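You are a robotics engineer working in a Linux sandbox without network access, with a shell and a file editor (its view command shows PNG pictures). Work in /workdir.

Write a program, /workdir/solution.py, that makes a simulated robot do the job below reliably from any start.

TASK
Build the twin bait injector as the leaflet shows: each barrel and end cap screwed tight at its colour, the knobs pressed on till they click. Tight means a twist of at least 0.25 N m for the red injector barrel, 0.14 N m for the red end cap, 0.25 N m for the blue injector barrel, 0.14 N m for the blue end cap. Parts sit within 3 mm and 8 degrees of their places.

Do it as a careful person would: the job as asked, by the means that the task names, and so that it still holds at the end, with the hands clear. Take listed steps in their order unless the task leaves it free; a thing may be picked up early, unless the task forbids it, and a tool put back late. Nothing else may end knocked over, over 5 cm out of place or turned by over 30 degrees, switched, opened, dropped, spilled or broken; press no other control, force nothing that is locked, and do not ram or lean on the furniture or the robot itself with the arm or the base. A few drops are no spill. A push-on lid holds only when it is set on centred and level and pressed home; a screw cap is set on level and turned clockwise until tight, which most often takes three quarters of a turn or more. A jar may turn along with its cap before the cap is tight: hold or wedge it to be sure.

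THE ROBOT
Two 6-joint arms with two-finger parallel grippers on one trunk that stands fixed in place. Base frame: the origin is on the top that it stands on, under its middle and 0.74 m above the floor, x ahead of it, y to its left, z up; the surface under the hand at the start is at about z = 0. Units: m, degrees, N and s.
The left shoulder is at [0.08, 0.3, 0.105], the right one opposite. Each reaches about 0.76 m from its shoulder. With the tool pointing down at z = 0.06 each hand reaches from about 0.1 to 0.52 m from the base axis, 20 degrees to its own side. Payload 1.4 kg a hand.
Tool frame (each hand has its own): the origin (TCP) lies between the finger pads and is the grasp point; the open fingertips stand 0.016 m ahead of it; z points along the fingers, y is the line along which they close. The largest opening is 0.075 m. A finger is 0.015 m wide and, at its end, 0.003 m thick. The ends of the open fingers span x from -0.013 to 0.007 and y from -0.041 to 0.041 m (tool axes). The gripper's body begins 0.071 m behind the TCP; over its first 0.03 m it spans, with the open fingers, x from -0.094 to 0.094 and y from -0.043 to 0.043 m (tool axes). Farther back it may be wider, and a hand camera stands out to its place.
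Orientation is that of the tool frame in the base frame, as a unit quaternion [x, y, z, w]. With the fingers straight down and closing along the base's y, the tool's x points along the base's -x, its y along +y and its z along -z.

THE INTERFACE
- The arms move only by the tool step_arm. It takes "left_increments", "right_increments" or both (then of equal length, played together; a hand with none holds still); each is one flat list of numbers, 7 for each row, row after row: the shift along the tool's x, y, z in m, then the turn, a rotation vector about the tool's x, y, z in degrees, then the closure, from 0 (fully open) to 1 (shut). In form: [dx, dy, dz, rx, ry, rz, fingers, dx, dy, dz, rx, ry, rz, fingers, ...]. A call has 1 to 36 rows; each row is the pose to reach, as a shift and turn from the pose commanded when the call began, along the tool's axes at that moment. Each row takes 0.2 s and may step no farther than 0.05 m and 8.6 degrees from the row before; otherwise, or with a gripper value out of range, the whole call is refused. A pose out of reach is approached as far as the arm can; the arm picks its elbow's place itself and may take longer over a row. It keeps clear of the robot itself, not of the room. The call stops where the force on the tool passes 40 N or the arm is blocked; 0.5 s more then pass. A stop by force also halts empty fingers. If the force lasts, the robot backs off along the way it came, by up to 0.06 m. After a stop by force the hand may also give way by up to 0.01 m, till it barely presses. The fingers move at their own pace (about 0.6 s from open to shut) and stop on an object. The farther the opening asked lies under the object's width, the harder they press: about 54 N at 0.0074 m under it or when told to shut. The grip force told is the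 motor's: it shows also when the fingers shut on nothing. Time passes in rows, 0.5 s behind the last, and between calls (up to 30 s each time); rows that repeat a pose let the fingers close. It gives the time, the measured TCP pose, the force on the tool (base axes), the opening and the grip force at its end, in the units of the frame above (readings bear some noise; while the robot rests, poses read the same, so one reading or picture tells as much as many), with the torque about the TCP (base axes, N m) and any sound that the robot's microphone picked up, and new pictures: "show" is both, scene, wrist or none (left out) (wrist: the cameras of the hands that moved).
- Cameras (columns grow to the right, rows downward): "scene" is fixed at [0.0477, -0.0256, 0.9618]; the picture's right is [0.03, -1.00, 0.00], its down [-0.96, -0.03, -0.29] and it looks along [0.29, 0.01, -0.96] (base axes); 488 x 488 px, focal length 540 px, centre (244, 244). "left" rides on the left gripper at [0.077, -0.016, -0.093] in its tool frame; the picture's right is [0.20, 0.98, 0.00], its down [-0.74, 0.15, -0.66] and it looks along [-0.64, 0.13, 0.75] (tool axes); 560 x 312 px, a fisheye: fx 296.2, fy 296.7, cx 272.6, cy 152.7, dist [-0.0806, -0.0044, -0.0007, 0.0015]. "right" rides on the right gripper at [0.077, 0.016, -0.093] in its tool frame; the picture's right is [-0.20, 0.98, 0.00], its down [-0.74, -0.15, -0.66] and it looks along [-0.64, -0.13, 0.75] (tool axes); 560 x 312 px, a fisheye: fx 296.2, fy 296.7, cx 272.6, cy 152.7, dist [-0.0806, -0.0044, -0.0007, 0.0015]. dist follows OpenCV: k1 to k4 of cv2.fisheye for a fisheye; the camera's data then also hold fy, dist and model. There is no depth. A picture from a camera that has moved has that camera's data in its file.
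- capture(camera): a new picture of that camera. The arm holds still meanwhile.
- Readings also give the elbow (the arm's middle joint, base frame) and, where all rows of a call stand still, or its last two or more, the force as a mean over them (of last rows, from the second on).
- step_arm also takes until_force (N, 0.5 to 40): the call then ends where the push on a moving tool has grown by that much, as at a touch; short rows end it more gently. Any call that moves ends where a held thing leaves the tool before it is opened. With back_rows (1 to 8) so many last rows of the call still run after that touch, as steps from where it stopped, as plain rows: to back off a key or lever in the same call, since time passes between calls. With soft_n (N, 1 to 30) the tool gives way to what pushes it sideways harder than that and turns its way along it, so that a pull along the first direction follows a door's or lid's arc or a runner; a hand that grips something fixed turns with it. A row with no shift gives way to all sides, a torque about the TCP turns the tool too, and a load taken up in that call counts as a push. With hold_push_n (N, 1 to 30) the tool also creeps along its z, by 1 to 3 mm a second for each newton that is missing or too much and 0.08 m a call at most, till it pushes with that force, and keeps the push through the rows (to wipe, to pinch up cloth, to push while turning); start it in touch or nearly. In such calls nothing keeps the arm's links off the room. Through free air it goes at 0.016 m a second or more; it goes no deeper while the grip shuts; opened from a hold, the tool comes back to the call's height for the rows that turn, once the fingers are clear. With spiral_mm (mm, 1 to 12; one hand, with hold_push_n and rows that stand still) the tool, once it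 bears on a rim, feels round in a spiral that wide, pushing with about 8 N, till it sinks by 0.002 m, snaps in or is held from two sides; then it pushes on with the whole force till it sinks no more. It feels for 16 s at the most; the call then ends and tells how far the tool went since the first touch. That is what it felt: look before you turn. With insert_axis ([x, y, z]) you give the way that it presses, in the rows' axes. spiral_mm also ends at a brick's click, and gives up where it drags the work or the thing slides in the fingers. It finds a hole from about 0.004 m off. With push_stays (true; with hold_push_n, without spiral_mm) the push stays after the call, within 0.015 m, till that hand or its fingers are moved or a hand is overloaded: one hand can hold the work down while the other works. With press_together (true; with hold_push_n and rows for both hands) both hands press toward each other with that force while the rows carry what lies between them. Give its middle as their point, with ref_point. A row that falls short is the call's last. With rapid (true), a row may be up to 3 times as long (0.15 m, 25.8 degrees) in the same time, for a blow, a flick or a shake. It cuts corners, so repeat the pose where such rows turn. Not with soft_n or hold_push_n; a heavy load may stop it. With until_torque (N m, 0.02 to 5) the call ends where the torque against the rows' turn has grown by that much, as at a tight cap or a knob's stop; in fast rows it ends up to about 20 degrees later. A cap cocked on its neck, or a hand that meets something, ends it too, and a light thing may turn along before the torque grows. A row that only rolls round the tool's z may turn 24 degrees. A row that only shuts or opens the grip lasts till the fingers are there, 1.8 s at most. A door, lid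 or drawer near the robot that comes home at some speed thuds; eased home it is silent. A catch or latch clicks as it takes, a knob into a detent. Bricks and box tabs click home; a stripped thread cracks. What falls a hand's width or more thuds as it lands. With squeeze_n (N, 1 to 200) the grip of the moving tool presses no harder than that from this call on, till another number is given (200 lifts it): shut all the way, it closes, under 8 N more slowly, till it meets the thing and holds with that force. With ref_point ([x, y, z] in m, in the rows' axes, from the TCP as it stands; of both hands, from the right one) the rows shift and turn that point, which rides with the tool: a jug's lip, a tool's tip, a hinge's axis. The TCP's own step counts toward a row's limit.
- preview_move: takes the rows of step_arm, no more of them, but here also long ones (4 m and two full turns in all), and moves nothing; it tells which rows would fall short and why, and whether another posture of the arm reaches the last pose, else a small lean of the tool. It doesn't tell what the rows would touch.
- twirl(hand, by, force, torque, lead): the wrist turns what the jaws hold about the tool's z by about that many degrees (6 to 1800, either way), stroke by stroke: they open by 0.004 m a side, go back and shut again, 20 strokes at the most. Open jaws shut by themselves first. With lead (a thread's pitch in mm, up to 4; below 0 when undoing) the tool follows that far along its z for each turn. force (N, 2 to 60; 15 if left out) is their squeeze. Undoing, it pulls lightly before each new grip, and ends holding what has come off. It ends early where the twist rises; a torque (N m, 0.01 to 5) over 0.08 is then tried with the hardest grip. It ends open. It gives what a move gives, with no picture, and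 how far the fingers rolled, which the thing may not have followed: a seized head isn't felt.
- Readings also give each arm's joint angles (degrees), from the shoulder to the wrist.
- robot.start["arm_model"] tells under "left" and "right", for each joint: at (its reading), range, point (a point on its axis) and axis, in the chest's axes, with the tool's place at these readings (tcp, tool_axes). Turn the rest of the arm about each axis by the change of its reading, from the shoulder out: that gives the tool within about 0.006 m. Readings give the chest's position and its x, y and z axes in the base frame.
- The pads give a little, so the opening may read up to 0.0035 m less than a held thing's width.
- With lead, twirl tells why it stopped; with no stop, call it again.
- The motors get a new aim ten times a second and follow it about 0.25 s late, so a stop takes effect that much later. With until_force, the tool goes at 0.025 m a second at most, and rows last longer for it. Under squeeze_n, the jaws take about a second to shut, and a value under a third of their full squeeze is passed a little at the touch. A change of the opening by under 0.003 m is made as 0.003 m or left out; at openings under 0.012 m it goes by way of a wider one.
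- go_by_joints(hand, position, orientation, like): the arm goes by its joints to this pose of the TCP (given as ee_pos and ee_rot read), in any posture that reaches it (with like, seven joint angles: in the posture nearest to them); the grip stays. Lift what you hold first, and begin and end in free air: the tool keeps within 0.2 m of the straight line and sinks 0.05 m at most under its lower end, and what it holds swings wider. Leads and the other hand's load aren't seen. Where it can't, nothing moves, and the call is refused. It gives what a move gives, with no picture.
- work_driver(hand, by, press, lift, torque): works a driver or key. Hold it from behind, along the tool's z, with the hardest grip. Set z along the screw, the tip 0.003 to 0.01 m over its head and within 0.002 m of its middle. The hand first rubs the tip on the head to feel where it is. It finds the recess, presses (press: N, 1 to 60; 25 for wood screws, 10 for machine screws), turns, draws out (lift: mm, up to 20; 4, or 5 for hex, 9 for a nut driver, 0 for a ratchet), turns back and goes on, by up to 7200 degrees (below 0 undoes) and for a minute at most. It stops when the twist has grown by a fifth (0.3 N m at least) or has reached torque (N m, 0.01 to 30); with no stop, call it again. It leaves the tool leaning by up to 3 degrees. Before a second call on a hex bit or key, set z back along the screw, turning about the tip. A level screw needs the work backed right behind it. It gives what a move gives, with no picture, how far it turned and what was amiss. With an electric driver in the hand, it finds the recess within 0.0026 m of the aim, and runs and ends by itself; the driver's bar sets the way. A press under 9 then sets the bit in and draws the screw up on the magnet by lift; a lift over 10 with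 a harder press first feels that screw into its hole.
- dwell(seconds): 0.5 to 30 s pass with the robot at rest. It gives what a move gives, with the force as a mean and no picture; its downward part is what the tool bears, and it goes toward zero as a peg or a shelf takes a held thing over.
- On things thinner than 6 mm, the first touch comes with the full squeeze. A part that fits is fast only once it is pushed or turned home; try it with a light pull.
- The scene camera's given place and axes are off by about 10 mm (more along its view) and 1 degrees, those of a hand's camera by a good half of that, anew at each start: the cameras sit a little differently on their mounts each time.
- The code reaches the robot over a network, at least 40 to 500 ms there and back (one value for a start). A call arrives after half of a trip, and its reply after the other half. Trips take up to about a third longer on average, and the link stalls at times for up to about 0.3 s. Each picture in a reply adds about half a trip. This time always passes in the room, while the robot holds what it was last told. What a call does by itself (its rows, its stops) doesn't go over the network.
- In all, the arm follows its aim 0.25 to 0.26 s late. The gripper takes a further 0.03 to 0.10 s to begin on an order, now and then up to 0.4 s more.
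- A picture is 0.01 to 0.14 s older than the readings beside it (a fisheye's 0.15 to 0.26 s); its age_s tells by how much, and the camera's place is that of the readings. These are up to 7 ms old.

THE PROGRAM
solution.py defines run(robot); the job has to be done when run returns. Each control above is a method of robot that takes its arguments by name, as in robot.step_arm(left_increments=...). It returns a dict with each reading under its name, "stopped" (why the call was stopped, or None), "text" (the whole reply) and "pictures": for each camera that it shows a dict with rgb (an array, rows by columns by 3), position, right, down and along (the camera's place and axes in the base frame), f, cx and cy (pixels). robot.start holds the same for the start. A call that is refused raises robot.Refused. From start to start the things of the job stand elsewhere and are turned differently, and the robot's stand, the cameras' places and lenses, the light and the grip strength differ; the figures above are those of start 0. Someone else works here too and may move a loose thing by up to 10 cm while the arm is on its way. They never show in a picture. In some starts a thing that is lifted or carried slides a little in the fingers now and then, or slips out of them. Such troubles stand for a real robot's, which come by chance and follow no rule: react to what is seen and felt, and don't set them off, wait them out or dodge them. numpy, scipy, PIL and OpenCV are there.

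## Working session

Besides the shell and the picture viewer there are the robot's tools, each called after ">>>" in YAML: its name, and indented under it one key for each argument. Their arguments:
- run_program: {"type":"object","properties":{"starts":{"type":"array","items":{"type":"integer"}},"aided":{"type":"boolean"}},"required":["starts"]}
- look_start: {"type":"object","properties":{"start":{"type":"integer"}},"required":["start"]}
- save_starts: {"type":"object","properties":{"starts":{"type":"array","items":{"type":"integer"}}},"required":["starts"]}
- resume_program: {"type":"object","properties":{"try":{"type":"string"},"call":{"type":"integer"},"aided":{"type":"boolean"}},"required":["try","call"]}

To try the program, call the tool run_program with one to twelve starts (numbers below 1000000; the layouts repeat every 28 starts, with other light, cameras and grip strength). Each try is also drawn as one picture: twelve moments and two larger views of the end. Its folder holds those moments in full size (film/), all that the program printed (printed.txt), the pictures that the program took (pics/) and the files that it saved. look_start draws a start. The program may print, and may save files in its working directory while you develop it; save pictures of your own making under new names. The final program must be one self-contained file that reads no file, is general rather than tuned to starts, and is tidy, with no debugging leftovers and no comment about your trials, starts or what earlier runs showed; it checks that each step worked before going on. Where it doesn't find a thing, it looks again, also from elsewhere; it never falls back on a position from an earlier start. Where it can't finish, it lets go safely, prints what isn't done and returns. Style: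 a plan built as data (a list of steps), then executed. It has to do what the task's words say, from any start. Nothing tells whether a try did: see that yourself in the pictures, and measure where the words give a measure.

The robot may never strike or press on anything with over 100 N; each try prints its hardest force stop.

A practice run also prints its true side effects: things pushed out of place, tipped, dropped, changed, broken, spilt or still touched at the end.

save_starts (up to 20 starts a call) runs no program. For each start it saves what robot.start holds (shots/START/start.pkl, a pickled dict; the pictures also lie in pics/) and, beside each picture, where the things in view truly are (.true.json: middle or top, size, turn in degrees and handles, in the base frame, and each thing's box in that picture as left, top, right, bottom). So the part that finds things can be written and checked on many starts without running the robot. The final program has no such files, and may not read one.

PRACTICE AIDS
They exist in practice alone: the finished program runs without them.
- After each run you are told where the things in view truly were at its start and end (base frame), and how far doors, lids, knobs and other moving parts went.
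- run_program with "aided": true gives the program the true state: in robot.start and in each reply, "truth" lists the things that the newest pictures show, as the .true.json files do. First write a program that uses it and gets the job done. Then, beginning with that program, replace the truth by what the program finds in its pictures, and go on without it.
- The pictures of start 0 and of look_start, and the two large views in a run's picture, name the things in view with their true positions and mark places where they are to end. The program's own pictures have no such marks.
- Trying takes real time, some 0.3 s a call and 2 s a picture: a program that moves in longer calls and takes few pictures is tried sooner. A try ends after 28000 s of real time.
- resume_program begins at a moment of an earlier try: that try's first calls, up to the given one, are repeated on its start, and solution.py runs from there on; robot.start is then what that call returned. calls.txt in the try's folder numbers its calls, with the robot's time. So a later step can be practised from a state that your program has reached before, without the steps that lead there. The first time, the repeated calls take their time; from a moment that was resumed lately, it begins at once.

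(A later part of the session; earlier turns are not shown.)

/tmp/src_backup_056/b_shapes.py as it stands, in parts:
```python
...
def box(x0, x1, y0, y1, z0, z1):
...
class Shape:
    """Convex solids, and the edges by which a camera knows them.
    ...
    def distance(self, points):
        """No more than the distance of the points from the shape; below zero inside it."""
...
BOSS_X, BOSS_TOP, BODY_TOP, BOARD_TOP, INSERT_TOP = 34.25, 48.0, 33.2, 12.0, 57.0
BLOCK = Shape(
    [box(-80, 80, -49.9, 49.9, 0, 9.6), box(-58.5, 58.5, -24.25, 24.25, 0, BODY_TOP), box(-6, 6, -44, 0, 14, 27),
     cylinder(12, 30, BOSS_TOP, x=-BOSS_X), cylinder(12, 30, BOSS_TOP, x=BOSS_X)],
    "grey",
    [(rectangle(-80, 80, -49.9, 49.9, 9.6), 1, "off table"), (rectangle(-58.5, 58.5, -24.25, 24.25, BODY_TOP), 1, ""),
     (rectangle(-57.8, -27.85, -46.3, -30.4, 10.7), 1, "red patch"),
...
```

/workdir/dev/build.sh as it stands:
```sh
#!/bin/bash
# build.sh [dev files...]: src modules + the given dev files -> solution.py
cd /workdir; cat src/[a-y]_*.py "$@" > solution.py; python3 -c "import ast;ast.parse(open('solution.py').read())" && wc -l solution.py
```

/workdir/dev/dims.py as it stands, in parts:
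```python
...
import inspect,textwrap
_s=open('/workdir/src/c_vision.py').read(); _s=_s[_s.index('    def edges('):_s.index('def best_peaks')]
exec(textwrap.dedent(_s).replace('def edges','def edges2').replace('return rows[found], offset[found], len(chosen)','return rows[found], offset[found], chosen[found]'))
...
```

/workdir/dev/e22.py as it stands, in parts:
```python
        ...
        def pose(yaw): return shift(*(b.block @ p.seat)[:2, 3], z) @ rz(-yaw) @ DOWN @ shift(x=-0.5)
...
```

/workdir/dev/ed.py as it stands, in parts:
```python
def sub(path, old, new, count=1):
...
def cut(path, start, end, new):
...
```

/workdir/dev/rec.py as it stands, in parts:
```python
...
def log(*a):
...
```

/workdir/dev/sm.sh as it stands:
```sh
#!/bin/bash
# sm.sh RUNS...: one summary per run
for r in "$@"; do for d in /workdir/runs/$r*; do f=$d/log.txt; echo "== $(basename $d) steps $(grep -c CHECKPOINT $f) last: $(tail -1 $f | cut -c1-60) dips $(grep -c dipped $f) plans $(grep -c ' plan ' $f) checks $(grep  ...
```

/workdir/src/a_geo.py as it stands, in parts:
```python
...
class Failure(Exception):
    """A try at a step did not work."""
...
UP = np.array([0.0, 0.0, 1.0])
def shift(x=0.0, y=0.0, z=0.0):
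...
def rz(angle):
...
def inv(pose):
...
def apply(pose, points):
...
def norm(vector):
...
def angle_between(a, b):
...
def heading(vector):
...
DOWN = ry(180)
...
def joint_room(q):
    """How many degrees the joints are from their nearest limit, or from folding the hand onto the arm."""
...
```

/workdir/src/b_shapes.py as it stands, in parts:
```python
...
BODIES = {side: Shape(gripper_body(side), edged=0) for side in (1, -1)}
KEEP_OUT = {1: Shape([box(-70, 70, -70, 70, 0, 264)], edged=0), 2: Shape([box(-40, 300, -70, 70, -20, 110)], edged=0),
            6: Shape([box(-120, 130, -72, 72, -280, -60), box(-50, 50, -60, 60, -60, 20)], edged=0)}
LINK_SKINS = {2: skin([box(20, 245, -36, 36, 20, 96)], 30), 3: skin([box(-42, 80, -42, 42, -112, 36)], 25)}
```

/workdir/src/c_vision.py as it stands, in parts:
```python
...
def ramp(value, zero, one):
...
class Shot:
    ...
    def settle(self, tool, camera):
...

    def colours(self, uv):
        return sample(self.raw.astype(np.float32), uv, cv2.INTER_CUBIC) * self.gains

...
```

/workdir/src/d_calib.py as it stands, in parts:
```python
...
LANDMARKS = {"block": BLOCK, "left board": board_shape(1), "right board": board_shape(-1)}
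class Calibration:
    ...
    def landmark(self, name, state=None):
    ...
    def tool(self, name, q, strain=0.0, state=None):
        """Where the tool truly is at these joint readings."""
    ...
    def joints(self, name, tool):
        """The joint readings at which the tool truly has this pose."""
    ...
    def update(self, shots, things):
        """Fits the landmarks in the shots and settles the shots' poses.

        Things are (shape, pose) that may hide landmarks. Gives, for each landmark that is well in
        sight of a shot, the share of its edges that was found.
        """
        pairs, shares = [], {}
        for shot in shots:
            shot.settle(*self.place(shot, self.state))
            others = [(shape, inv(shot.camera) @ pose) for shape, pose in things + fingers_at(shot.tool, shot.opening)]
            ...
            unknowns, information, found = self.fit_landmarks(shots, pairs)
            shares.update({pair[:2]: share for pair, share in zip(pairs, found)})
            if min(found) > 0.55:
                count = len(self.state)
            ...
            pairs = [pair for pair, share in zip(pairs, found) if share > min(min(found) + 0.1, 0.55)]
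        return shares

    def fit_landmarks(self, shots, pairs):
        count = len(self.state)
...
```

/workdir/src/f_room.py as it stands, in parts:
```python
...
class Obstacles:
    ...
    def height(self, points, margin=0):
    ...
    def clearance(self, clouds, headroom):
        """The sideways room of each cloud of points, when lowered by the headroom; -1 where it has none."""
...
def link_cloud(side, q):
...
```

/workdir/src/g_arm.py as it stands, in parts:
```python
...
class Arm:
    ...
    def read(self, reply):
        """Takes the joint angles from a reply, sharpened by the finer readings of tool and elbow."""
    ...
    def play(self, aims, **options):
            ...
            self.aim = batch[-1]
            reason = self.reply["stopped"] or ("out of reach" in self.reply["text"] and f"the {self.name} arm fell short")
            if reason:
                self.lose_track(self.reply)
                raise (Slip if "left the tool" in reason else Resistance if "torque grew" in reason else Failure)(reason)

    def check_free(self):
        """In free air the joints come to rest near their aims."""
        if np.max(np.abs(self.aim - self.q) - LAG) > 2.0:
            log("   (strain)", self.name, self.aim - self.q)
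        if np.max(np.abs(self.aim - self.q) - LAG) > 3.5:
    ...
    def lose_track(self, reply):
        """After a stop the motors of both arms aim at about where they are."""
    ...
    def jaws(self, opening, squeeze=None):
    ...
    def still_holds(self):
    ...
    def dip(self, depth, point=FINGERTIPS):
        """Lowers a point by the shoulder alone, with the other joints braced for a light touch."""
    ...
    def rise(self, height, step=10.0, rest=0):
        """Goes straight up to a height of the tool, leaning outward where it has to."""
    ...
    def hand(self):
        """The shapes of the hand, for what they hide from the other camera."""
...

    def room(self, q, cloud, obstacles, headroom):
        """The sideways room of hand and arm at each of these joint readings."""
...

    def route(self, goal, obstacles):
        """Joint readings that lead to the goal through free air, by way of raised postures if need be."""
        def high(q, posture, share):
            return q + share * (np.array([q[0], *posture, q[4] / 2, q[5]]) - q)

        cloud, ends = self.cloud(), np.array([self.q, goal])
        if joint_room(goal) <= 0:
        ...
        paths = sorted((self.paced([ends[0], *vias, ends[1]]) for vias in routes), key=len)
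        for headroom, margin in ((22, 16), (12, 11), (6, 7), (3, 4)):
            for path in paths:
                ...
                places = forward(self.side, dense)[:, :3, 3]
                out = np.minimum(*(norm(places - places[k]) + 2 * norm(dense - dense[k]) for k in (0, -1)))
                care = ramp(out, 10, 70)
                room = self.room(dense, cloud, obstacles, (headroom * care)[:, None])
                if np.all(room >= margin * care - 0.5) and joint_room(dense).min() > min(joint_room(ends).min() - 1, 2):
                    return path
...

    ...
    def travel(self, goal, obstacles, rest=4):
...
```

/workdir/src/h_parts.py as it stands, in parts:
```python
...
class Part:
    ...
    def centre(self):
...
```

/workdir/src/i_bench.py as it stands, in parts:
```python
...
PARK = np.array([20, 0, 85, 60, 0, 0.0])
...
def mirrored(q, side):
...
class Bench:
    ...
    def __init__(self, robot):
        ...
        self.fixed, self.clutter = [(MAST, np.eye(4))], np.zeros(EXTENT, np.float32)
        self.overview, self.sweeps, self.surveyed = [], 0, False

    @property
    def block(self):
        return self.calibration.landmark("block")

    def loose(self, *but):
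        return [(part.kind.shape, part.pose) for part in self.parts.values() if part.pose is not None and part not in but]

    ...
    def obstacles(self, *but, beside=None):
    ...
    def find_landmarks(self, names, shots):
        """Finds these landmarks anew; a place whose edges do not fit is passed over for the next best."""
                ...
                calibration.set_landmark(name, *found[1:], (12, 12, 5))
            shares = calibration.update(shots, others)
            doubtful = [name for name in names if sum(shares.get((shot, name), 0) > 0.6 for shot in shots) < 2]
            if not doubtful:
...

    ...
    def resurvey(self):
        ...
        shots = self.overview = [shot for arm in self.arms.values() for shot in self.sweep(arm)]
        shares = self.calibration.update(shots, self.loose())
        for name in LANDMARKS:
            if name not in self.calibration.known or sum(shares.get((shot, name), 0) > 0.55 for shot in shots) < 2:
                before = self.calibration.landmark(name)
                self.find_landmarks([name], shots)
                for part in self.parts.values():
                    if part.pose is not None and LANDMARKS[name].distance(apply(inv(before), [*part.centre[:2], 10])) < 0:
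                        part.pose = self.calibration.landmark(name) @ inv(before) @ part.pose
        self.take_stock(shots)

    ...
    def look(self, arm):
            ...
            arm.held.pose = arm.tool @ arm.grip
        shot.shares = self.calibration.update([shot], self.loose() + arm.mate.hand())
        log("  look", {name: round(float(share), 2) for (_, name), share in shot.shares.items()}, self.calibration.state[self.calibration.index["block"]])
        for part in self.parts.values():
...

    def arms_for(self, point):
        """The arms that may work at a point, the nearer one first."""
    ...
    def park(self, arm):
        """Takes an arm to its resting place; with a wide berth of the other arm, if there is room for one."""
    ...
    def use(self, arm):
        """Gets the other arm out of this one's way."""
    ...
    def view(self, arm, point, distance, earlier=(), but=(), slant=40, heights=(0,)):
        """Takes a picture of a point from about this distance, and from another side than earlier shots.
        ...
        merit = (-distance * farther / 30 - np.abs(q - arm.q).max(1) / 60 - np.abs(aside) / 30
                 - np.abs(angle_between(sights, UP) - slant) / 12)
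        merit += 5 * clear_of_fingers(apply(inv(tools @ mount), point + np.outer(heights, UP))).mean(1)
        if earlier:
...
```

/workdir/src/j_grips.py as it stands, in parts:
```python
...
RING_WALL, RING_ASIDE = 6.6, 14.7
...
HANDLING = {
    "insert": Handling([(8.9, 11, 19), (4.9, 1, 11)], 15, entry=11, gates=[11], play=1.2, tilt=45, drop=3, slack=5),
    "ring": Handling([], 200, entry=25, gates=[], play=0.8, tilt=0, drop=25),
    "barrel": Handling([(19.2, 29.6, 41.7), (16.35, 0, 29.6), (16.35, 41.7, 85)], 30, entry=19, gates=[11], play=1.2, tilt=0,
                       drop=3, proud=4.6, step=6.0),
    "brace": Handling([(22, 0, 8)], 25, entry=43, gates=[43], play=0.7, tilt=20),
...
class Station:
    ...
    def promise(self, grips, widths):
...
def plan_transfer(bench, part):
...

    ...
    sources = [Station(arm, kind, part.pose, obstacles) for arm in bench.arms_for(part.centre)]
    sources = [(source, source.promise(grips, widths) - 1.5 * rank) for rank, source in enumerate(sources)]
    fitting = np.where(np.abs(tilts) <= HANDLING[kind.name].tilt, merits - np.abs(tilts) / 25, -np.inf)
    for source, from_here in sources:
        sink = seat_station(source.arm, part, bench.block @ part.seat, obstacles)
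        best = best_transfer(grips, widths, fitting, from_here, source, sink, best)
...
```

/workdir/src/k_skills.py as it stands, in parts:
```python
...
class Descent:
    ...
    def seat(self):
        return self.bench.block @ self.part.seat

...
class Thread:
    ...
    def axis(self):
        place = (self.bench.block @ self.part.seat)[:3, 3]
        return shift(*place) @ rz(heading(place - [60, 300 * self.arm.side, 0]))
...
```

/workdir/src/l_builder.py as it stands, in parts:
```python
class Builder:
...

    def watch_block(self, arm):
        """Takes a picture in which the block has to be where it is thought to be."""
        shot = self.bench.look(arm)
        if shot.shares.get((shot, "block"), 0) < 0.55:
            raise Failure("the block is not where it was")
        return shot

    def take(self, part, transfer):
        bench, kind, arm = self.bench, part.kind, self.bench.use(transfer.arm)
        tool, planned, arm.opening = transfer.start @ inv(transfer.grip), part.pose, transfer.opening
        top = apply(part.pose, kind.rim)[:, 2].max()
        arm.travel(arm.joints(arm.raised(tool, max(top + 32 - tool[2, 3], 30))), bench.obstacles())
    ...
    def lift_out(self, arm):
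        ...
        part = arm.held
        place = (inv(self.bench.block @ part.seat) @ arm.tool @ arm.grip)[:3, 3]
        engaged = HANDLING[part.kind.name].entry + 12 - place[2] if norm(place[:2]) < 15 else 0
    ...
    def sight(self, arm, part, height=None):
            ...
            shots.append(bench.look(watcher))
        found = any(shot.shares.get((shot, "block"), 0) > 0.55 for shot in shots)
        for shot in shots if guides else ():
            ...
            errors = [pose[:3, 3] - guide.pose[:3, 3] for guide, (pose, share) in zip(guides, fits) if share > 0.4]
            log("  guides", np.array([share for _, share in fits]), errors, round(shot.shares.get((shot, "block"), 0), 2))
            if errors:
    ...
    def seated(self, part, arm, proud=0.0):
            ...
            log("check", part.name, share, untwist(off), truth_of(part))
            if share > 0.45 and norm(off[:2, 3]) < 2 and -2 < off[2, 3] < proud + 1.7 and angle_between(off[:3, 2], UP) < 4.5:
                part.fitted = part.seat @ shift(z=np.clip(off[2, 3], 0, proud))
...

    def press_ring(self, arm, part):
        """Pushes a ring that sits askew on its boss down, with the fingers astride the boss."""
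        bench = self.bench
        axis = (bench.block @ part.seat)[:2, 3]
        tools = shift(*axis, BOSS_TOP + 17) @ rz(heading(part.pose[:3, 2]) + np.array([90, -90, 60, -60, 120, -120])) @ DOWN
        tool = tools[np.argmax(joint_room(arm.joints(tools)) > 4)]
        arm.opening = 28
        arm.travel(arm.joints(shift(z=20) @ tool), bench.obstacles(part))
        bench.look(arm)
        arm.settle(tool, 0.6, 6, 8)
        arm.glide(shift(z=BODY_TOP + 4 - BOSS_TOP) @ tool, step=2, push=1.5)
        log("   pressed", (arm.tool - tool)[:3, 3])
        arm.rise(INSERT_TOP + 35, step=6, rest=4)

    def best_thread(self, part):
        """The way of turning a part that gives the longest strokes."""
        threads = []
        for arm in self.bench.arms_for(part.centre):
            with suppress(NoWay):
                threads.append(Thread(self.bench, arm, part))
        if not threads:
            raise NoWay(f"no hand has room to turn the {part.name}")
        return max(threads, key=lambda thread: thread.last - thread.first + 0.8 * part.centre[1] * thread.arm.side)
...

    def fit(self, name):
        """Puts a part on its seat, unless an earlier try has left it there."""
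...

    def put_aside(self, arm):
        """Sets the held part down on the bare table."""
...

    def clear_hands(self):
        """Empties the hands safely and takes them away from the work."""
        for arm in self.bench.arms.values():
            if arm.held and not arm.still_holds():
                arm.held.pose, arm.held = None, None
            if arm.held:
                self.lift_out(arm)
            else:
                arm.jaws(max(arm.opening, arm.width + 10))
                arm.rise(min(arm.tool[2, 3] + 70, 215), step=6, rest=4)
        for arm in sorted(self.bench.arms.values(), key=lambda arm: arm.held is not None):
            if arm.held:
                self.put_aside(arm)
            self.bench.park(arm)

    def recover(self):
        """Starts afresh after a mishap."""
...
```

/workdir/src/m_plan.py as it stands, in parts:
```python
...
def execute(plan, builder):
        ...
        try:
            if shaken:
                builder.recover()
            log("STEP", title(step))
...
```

```bash
cd /workdir; python3 - <<'E'
import sys; sys.path.insert(0,'dev')
from ed import *
cut('b_shapes.py','KEEP_OUT = ','LINK_SKINS','''KEEP_OUT = {1: Shape([box(-70, 70, -70, 70, 0, 264)], edged=0), 2: Shape([box(-40, 300, -70, 70, -20, 110)], edged=0),
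            3: Shape([box(-75, 115, -75, 75, -130, 50)], edged=0),
            6: Shape([box(-132, 140, -82, 82, -280, -60), box(-50, 50, -65, 65, -60, 20)], edged=0)}
''')
sub('g_arm.py','''            reason = self.reply["stopped"] or ("out of reach" in self.reply["text"] and f"the {self.name} arm fell short")
            if reason:
                self.lose_track(self.reply)
                raise (Slip if "left the tool" in reason else Resistance if "torque grew" in reason else Failure)(reason)
''','''            reason = self.reply["stopped"]
            if reason:
                self.lose_track(self.reply)
                raise (Slip if "left the tool" in reason else Resistance if "torque grew" in reason else Failure)(reason)
            if "out of reach" in self.reply["text"]:
                log("   (short)", self.reply["text"].split("out of reach")[1][:150])
                self.aim, self.tracked = self.q.copy(), False
                raise Failure(f"the {self.name} arm fell short")
''')
cut('g_arm.py','    def room(self, q','    def route(','''    def body(self, q, cloud):
        """Points on hand and arm at each of these joint readings; those of the arm a little too low."""
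        return np.concatenate([apply(self.calibration.tool(self.name, q), cloud), link_cloud(self.side, q) - 6 * UP], -2)

    def room(self, q, cloud, obstacles, headroom):
        return obstacles.clearance(self.body(q, cloud), headroom)

''')
sub('g_arm.py','''        """Joint readings that lead to the goal through free air, by way of raised postures if need be."""
''','''        """Joint readings that lead to the goal through free air, by way of raised postures if need be.

        Points of the hand that seem to touch something already are excused at first.
        """
''')
sub('g_arm.py','''        for headroom, margin in ((22, 16)''','''        start = self.body(self.q, cloud)
        caught = start[:, 2] < obstacles.height(start, 1) + 1
        for headroom, margin in ((22, 16)''')
sub('g_arm.py','''                out = np.minimum(*(norm(places - places[k]) + 2 * norm(dense - dense[k]) for k in (0, -1)))
                care = ramp(out, 10, 70)
                room = self.room(dense, cloud, obstacles, (headroom * care)[:, None])
''','''                gone, to_go = (norm(places - places[k]) + 2 * norm(dense - dense[k]) for k in (0, -1))
                care, points = ramp(np.minimum(gone, to_go), 10, 70), self.body(dense, cloud)
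                points[np.ix_(gone < 70, caught)] += 2000 * UP
                room = obstacles.clearance(points, (headroom * care)[:, None])
''')
# varied retries
sub('i_bench.py','''        self.overview, self.sweeps, self.surveyed = [], 0, False
''','''        self.overview, self.sweeps, self.surveyed = [], 0, False
        self.random, self.setbacks = np.random.default_rng(0), 0

    def whim(self, count):
        """Random merits that grow with the setbacks in a step, so that a new try goes another way."""
        return 0.6 * min(self.setbacks, 3) * self.random.normal(size=count)
''')
sub('i_bench.py','''                 - np.abs(angle_between(sights, UP) - slant) / 12)
''','''                 - np.abs(angle_between(sights, UP) - slant) / 12 + self.whim(len(q)) / 2)
''')
sub('j_grips.py','''    sources = [(source, source.promise(grips, widths) - 1.5 * rank) for rank, source in enumerate(sources)]
''','''    sources = [(source, source.promise(grips, widths) - 1.5 * rank + bench.whim(len(source.poses)))
               for rank, source in enumerate(sources)]
''')
sub('m_plan.py','''        try:
            if shaken:''','''        builder.bench.setbacks = failures[step]
        try:
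            if shaken:''')
cut('l_builder.py','    def watch_block(self','    def take(self','''    def watch_block(self, arm):
        """Makes sure that the block is where it is thought to be, with the other hand's help if need be."""
        bench = self.bench
        shot = bench.look(arm)
        if not shot.shows("block"):
            shot = bench.view(arm.mate, apply(bench.block, BLOCK.centre), 220, but=["block", *bench.parts.values()], slant=55)
            bench.use(arm)
        if not shot.shows("block"):
            raise Failure("the block is not where it was")

''')
sub('c_vision.py','''    def colours(self, uv):''','''    def shows(self, landmark):
        return self.shares.get(landmark, 0) > 0.55

    def colours(self, uv):''')
sub('l_builder.py','any(shot.shares.get((shot, "block"), 0) > 0.55 for shot in shots)','any(shot.shows("block") for shot in shots)')
sub('l_builder.py','round(shot.shares.get((shot, "block"), 0), 2)','round(shot.shares.get("block", 0), 2)')
sub('d_calib.py','''        Things are (shape, pose) that may hide landmarks. Gives, for each landmark that is well in
        sight of a shot, the share of its edges that was found.
        """
        pairs, shares = [], {}
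        for shot in shots:
''','''        Things are (shape, pose) that may hide landmarks. Each shot is told, for each landmark that is
        well in its sight, what share of its edges was found.
        """
        pairs = []
        for shot in shots:
            shot.shares = {}
''')
sub('d_calib.py','''            shares.update({pair[:2]: share for pair, share in zip(pairs, found)})
''','''            for (shot, name, _), share in zip(pairs, found):
                shot.shares[name] = share
''')
sub('d_calib.py','''0.55)]
        return shares
''','''0.55)]
''')
sub('i_bench.py','''            shares = calibration.update(shots, others)
            doubtful = [name for name in names if sum(shares.get((shot, name), 0) > 0.6 for shot in shots) < 2]''','''            calibration.update(shots, others)
            doubtful = [name for name in names if sum(shot.shares.get(name, 0) > 0.6 for shot in shots) < 2]''')
sub('i_bench.py','''        shares = self.calibration.update(shots, self.loose())
        for name in LANDMARKS:
            if name not in self.calibration.known or sum(shares.get((shot, name), 0) > 0.55 for shot in shots) < 2:
                before = self.calibration.landmark(name)
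                self.find_landmarks([name], shots)
                for part in self.parts.values():
                    if part.pose is not None and LANDMARKS[name].distance(apply(inv(before), [*part.centre[:2], 10])) < 0:
                        part.pose = self.calibration.landmark(name) @ inv(before) @ part.pose
''','''        self.calibration.update(shots, self.loose())
        for name in [name for name in LANDMARKS if sum(shot.shows(name) for shot in shots) < 2]:
            before = self.calibration.landmark(name)
            self.find_landmarks([name], shots)
            for part in self.parts.values():
                if part.pose is not None and LANDMARKS[name].distance(apply(inv(before), [*part.centre[:2], 10])) < 0:
                    part.pose = self.calibration.landmark(name) @ inv(before) @ part.pose
''')
sub('i_bench.py','''        shot.shares = self.calibration.update([shot], self.loose() + arm.mate.hand())
        log("  look", {name: round(float(share), 2) for (_, name), share in shot.shares.items()}''','''        self.calibration.update([shot], self.loose() + arm.mate.hand())
        log("  look", {name: round(float(share), 2) for name, share in shot.shares.items()}''')
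sub('l_builder.py','''            if share > 0.45 and norm(off[:2, 3]) < 2 and -2 < off[2, 3] < proud + 1.7 and angle_between(off[:3, 2], UP) < 4.5:''','''            upright = norm(off[:2, 2]) < max(0.08, 2 / part.kind.shape.radius)
            if share > 0.45 and upright and norm(off[:2, 3]) < 2 and -2 < off[2, 3] < proud + 1.7:''')
cut('l_builder.py','    def press_ring(self','    def best_thread','''    def press_ring(self, arm, part):
        """Pushes a ring that sits askew on its boss down, with the fingers astride the boss; true once it is seated."""
        bench = self.bench
        for dips in (3, 3, 4):
            if part.pose is None or norm(part.centre[:2] - bench.seat(part)[:2, 3]) > 5:
                break
            tools = (shift(*bench.seat(part)[:2, 3], BOSS_TOP + 17)
                     @ rz(heading(part.pose[:3, 2]) + np.array([90, -90, 60, -60, 120, -120])) @ DOWN)
            tool, arm.opening = tools[np.argmax(joint_room(arm.joints(tools)) > 4)], 28
            arm.travel(arm.joints(shift(z=20) @ tool), bench.obstacles(part))
            self.sight(arm, part, 15)
            tool[:2, 3] = bench.seat(part)[:2, 3]
            arm.settle(tool, 0.5, 6, 5)
            for _ in range(dips):
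                arm.dip(5)
            log("   pressed", (arm.tool - tool)[:3, 3])
            arm.rise(INSERT_TOP + 35, step=6, rest=4)
            if self.seated(part, arm):
                return True
        return False

''')
cut('l_builder.py','    def fit(self, name)','    def put_aside','''    def is_on_seat(self, part):
        """Whether an earlier try has left a part on its seat."""
        bench, seat = self.bench, self.bench.seat(part)
        if not part.handled or part.pose is not None and norm(part.pose[:2, 3] - seat[:2, 3]) > 8:
            return False
        arm = bench.use(bench.arms_for(seat[:3, 3])[0])
        bench.view(arm, apply(seat, part.kind.shape.centre), 170, but=[part], heights=(0, -40))
        return self.seated(part, arm, HANDLING[part.kind.name].proud) or part.kind.name == "ring" and self.press_ring(arm, part)

    def fit(self, name):
        """Puts a part on its seat."""
        part = self.bench.parts[name]
        if self.is_on_seat(part):
            return
        transfer = self.fetch(name)
        arm, kind = transfer.arm, part.kind.name
        descent, opening = self.line_up(arm, transfer.sink)
        (self.hang if kind == "ring" else self.insert)(descent)
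        clicked = kind == "knob" and self.press_home(descent)
        self.let_go(arm, opening)
        if self.seated(part, arm, HANDLING[kind].proud) or clicked and self.seated(part, arm, 2):
            return
        if kind == "ring" and self.press_ring(arm, part):
            return
        if kind == "ring" and part.pose is None:
            self.catch_clinging(arm, part)
        raise Failure(f"the {name} does not sit in its place")

    def catch_clinging(self, arm, part):
        """A ring that is nowhere near its seat may still cling to a finger."""
        arm.jaws(RING_WALL - 2.1, HANDLING["ring"].squeeze)
        if arm.still_holds():
            arm.held, part.pose = part, arm.tool @ arm.grip

''')
cut('l_builder.py','    def clear_hands(self','    def recover','''    def clear_hands(self):
        """Empties the hands safely and takes them away from the work, the less engaged one first."""
        bench = self.bench
        for arm in sorted(bench.arms.values(), key=lambda arm: (arm.held is not None, -norm(arm.tool[:3, 3] - bench.block[:3, 3]))):
            if arm.held and not arm.still_holds():
                arm.held.pose, arm.held = None, None
            if arm.held:
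                self.lift_out(arm)
                self.put_aside(arm)
            elif np.abs(arm.aim - mirrored(PARK, arm.side)).max() > 3:
                arm.jaws(max(arm.opening, arm.width + 10))
                arm.rise(min(arm.tool[2, 3] + 70, 215), step=6, rest=4)
            bench.park(arm)

''')
sub('i_bench.py','''    def loose(self, *but):''','''    def seat(self, part):
        return self.block @ part.seat

    def loose(self, *but):''')
import re
for f in ('j_grips','k_skills','l_builder'):
    p='/workdir/src/%s.py'%f; t=open(p).read()
    t=t.replace('(self.bench.block @ self.part.seat)','self.bench.seat(self.part)').replace('self.bench.block @ self.part.seat','self.bench.seat(self.part)')
    t=t.replace('inv(self.bench.block @ part.seat)','inv(self.bench.seat(part))').replace('bench.block @ part.seat','bench.seat(part)')
    open(p,'w').write(t)
E
grep -n "shares" src/*.py | cut -c1-150; grep -n "bench.seat" src/*.py | cut -c1-170
```

```text
src/c_vision.py:16:    """The image's values at these pixel positions; an image of bytes stands for shares from 0 to 1."""
src/c_vision.py:44:        self.layers, self.shares = {}, {}
src/c_vision.py:50:        return self.shares.get(landmark, 0) > 0.55
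src/c_vision.py:93:            shares = np.arange(0, 1, 0.125 if shape.radius > 45 else 1)[:, None]
src/c_vision.py:94:            outlines = self.pixels((corners + (np.roll(corners, -1, 1) - corners) * shares).reshape(len(corners), -1, 3))
src/d_calib.py:115:            shot.shares = {}
src/d_calib.py:125:                shot.shares[name] = share
src/i_bench.py:111:            doubtful = [name for name in names if sum(shot.shares.get(name, 0) > 0.6 for shot in shots) < 2]
src/i_bench.py:201:        log("  look", {name: round(float(share), 2) for name, share in shot.shares.items()}, self.calibration.state[self.calibratio
src/l_builder.py:189:            log("  guides", np.array([share for _, share in fits]), errors, round(shot.shares.get("block", 0), 2))
src/j_grips.py:208:        sink = seat_station(source.arm, part, bench.seat(part), obstacles)
src/k_skills.py:35:        return self.bench.seat(self.part)
src/k_skills.py:67:        place = self.bench.seat(self.part)[:3, 3]
src/l_builder.py:114:        place = (inv(self.bench.seat(part)) @ arm.tool @ arm.grip)[:3, 3]
src/l_builder.py:178:            ends = apply(bench.seat(part), [[x * (not part.kind.round), 0, height] for x in (-BOSS_X, BOSS_X)])
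src/l_builder.py:260:            part.fitted, part.pose = part.seat @ shift(z=proud), bench.seat(part) @ shift(z=proud)
src/l_builder.py:264:            off = inv(bench.seat(part)) @ pose
src/l_builder.py:279:            if part.pose is None or norm(part.centre[:2] - bench.seat(part)[:2, 3]) > 5:
src/l_builder.py:281:            tools = (shift(*bench.seat(part)[:2, 3], BOSS_TOP + 17)
src/l_builder.py:286:            tool[:2, 3] = bench.seat(part)[:2, 3]
src/l_builder.py:347:        bench, seat = self.bench, self.bench.seat(part)
```

```bash
cd /workdir; cat > dev/x4.py <<'E'
PLAN = PLAN[:3] + [Step("recover", ())]
E
dev/build.sh dev/rec.py dev/x4.py
```

```text
2616 solution.py
```

>>> run_program:
  starts: [33,34]
  aided: true

```text
start 33: the program ran to its end; ended at 431 s after 177 calls; force stops 0; side effects: none; picture: runs/063_start33/film.png
truly, at the start (base frame, m): blending block middle [0.39, 0.124, 0.024], turned -84.0 degrees; nozzle insert middle [0.401, 0.348, 0.021], turned 122.0 degrees; seal ring middle [0.303, 0.361, 0.023], turned -87.0 degrees; plunger rod middle [0.429, 0.291, 0.067], turned -87.0 degrees; barrel brace middle [0.248, 0.321, 0.024], turned -87.0 degrees; nozzle insert middle [0.348, -0.183, 0.022], turned 177.0 degrees; seal ring middle [0.281, -0.194, 0.023], turned -97.0 degrees; plunger rod middle [0.412, -0.133, 0.067], turned -97.0 degrees; link bar middle [0.229, -0.149, 0.024], turned -97.0 degrees; red injector barrel middle [0.411, 0.43, 0.023], turned 42.0 degrees; red end cap middle [0.364, 0.364, 0.02], turned -87.0 degrees; push knob middle [0.293, 0.19, 0.012], turned 122.0 degrees; blue injector barrel middle [0.403, -0.208, 0.055], turned -97.0 degrees; blue end cap middle [0.347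, -0.264, 0.008], turned -11.0 degrees; push knob middle [0.347, -0.044, 0.011], turned -76.0 degrees; injector parts board middle [0.34, 0.325, 0.012], turned -87.0 degrees
truly, at the end (base frame, m): blending block middle [0.203, 0.035, 0.024], turned -91.0 degrees; nozzle insert middle [0.203, 0.069, 0.048], turned -68.0 degrees; seal ring middle [0.303, 0.361, 0.023], turned -87.0 degrees; plunger rod middle [0.429, 0.291, 0.067], turned -87.0 degrees; barrel brace middle [0.248, 0.321, 0.024], turned -87.0 degrees; nozzle insert middle [0.348, -0.183, 0.022], turned 177.0 degrees; seal ring middle [0.281, -0.194, 0.023], turned -97.0 degrees; plunger rod middle [0.412, -0.133, 0.067], turned -97.0 degrees; link bar middle [0.229, -0.149, 0.024], turned -97.0 degrees; red injector barrel middle [0.411, 0.43, 0.023], turned 42.0 degrees; red end cap middle [0.364, 0.364, 0.02], turned -87.0 degrees; push knob middle [0.293, 0.19, 0.012], turned 122.0 degrees; blue injector barrel middle [0.403, -0.208, 0.055], turned -97.0 degrees; blue end cap middle [0.347, -0.264, 0.008], turned -11.0 degrees; push knob middle [0.347, -0.044, 0.011], turned -76.0 degrees; injector parts board middle [0.34, 0.325, 0.012], turned -87.0 degrees
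The injector is built.

start 34: the program ran to its end; ended at 289 s after 134 calls; force stops 0; side effects: none; picture: runs/063_start34/film.png
truly, at the start (base frame, m): blending block middle [0.405, 0.052, 0.024], turned 142.0 degrees; nozzle insert middle [0.334, 0.314, 0.022], turned 174.0 degrees; seal ring middle [0.321, 0.366, 0.023], turned -85.0 degrees; plunger rod middle [0.45, 0.3, 0.067], turned -85.0 degrees; barrel brace middle [0.267, 0.323, 0.024], turned -85.0 degrees; nozzle insert middle [0.227, -0.094, 0.01], turned 87.0 degrees; seal ring middle [0.28, -0.267, 0.023], turned -86.0 degrees; plunger rod middle [0.397, -0.183, 0.067], turned -86.0 degrees; link bar middle [0.22, -0.233, 0.024], turned -86.0 degrees; red injector barrel middle [0.501, 0.499, 0.019], turned -101.0 degrees; red end cap middle [0.382, 0.37, 0.02], turned -85.0 degrees; push knob middle [0.385, 0.211, 0.011], turned -96.0 degrees; blue injector barrel middle [0.412, -0.293, 0.031], turned 165.0 degrees; blue end cap middle [0.341, -0.263, 0.02], turned -86.0 degrees; push knob middle [0.423, -0.086, 0.011], turned 34.0 degrees; injector parts board middle [0.359, 0.331, 0.012], turned -85.0 degrees
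truly, at the end (base frame, m): blending block middle [0.205, 0.044, 0.024], turned 91.0 degrees; nozzle insert middle [0.206, 0.009, 0.048], turned 58.0 degrees; seal ring middle [0.321, 0.366, 0.023], turned -85.0 degrees; plunger rod middle [0.45, 0.3, 0.067], turned -85.0 degrees; barrel brace middle [0.267, 0.323, 0.024], turned -85.0 degrees; nozzle insert middle [0.227, -0.094, 0.01], turned 87.0 degrees; seal ring middle [0.28, -0.267, 0.023], turned -86.0 degrees; plunger rod middle [0.397, -0.183, 0.067], turned -86.0 degrees; link bar middle [0.22, -0.233, 0.024], turned -86.0 degrees; red injector barrel middle [0.501, 0.499, 0.019], turned -101.0 degrees; red end cap middle [0.382, 0.37, 0.02], turned -85.0 degrees; push knob middle [0.385, 0.211, 0.011], turned -96.0 degrees; blue injector barrel middle [0.412, -0.293, 0.031], turned 165.0 degrees; blue end cap middle [0.341, -0.263, 0.02], turned -86.0 degrees; push knob middle [0.423, -0.086, 0.011], turned 34.0 degrees; injector parts board middle [0.359, 0.331, 0.012], turned -85.0 degrees
The injector is built.
```

```bash
cd /workdir; dev/sm.sh 063; grep CHECKP runs/063*/log.txt
```

```text
== 063_start33 steps 4 last:  177   431   73 CHECKPOINT 177 recover 247 dips 1 plans 3 checks 2
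== 063_start34 steps 4 last:  134   289   45 CHECKPOINT 134 recover 230 dips 1 plans 1 checks 1
runs/063_start33/log.txt:  50    93   33 CHECKPOINT 50 look around 204
runs/063_start33/log.txt:  63   155   35 CHECKPOINT 63 bring block 210
runs/063_start33/log.txt: 136   346   70 CHECKPOINT 136 fit insert at red 247
runs/063_start33/log.txt: 177   431   73 CHECKPOINT 177 recover 247
runs/063_start34/log.txt:  50    86   32 CHECKPOINT 50 look around 203
runs/063_start34/log.txt:  63   146   33 CHECKPOINT 63 bring block 210
runs/063_start34/log.txt:  93   209   38 CHECKPOINT 93 fit insert at red 230
runs/063_start34/log.txt: 134   289   45 CHECKPOINT 134 recover 230
```

```bash
cd /workdir; dev/build.sh dev/rec.py; df -h /workdir | tail -1; du -sh runs; (while true; do echo "$(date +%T) $(free -m | awk 'NR==2{print $7}')"; sleep 60; done > /tmp/mem.log 2>&1 &) 
```

```text
2615 solution.py
/dev/vda        252G  5.4G   76G   7% /
2.8G	runs
```

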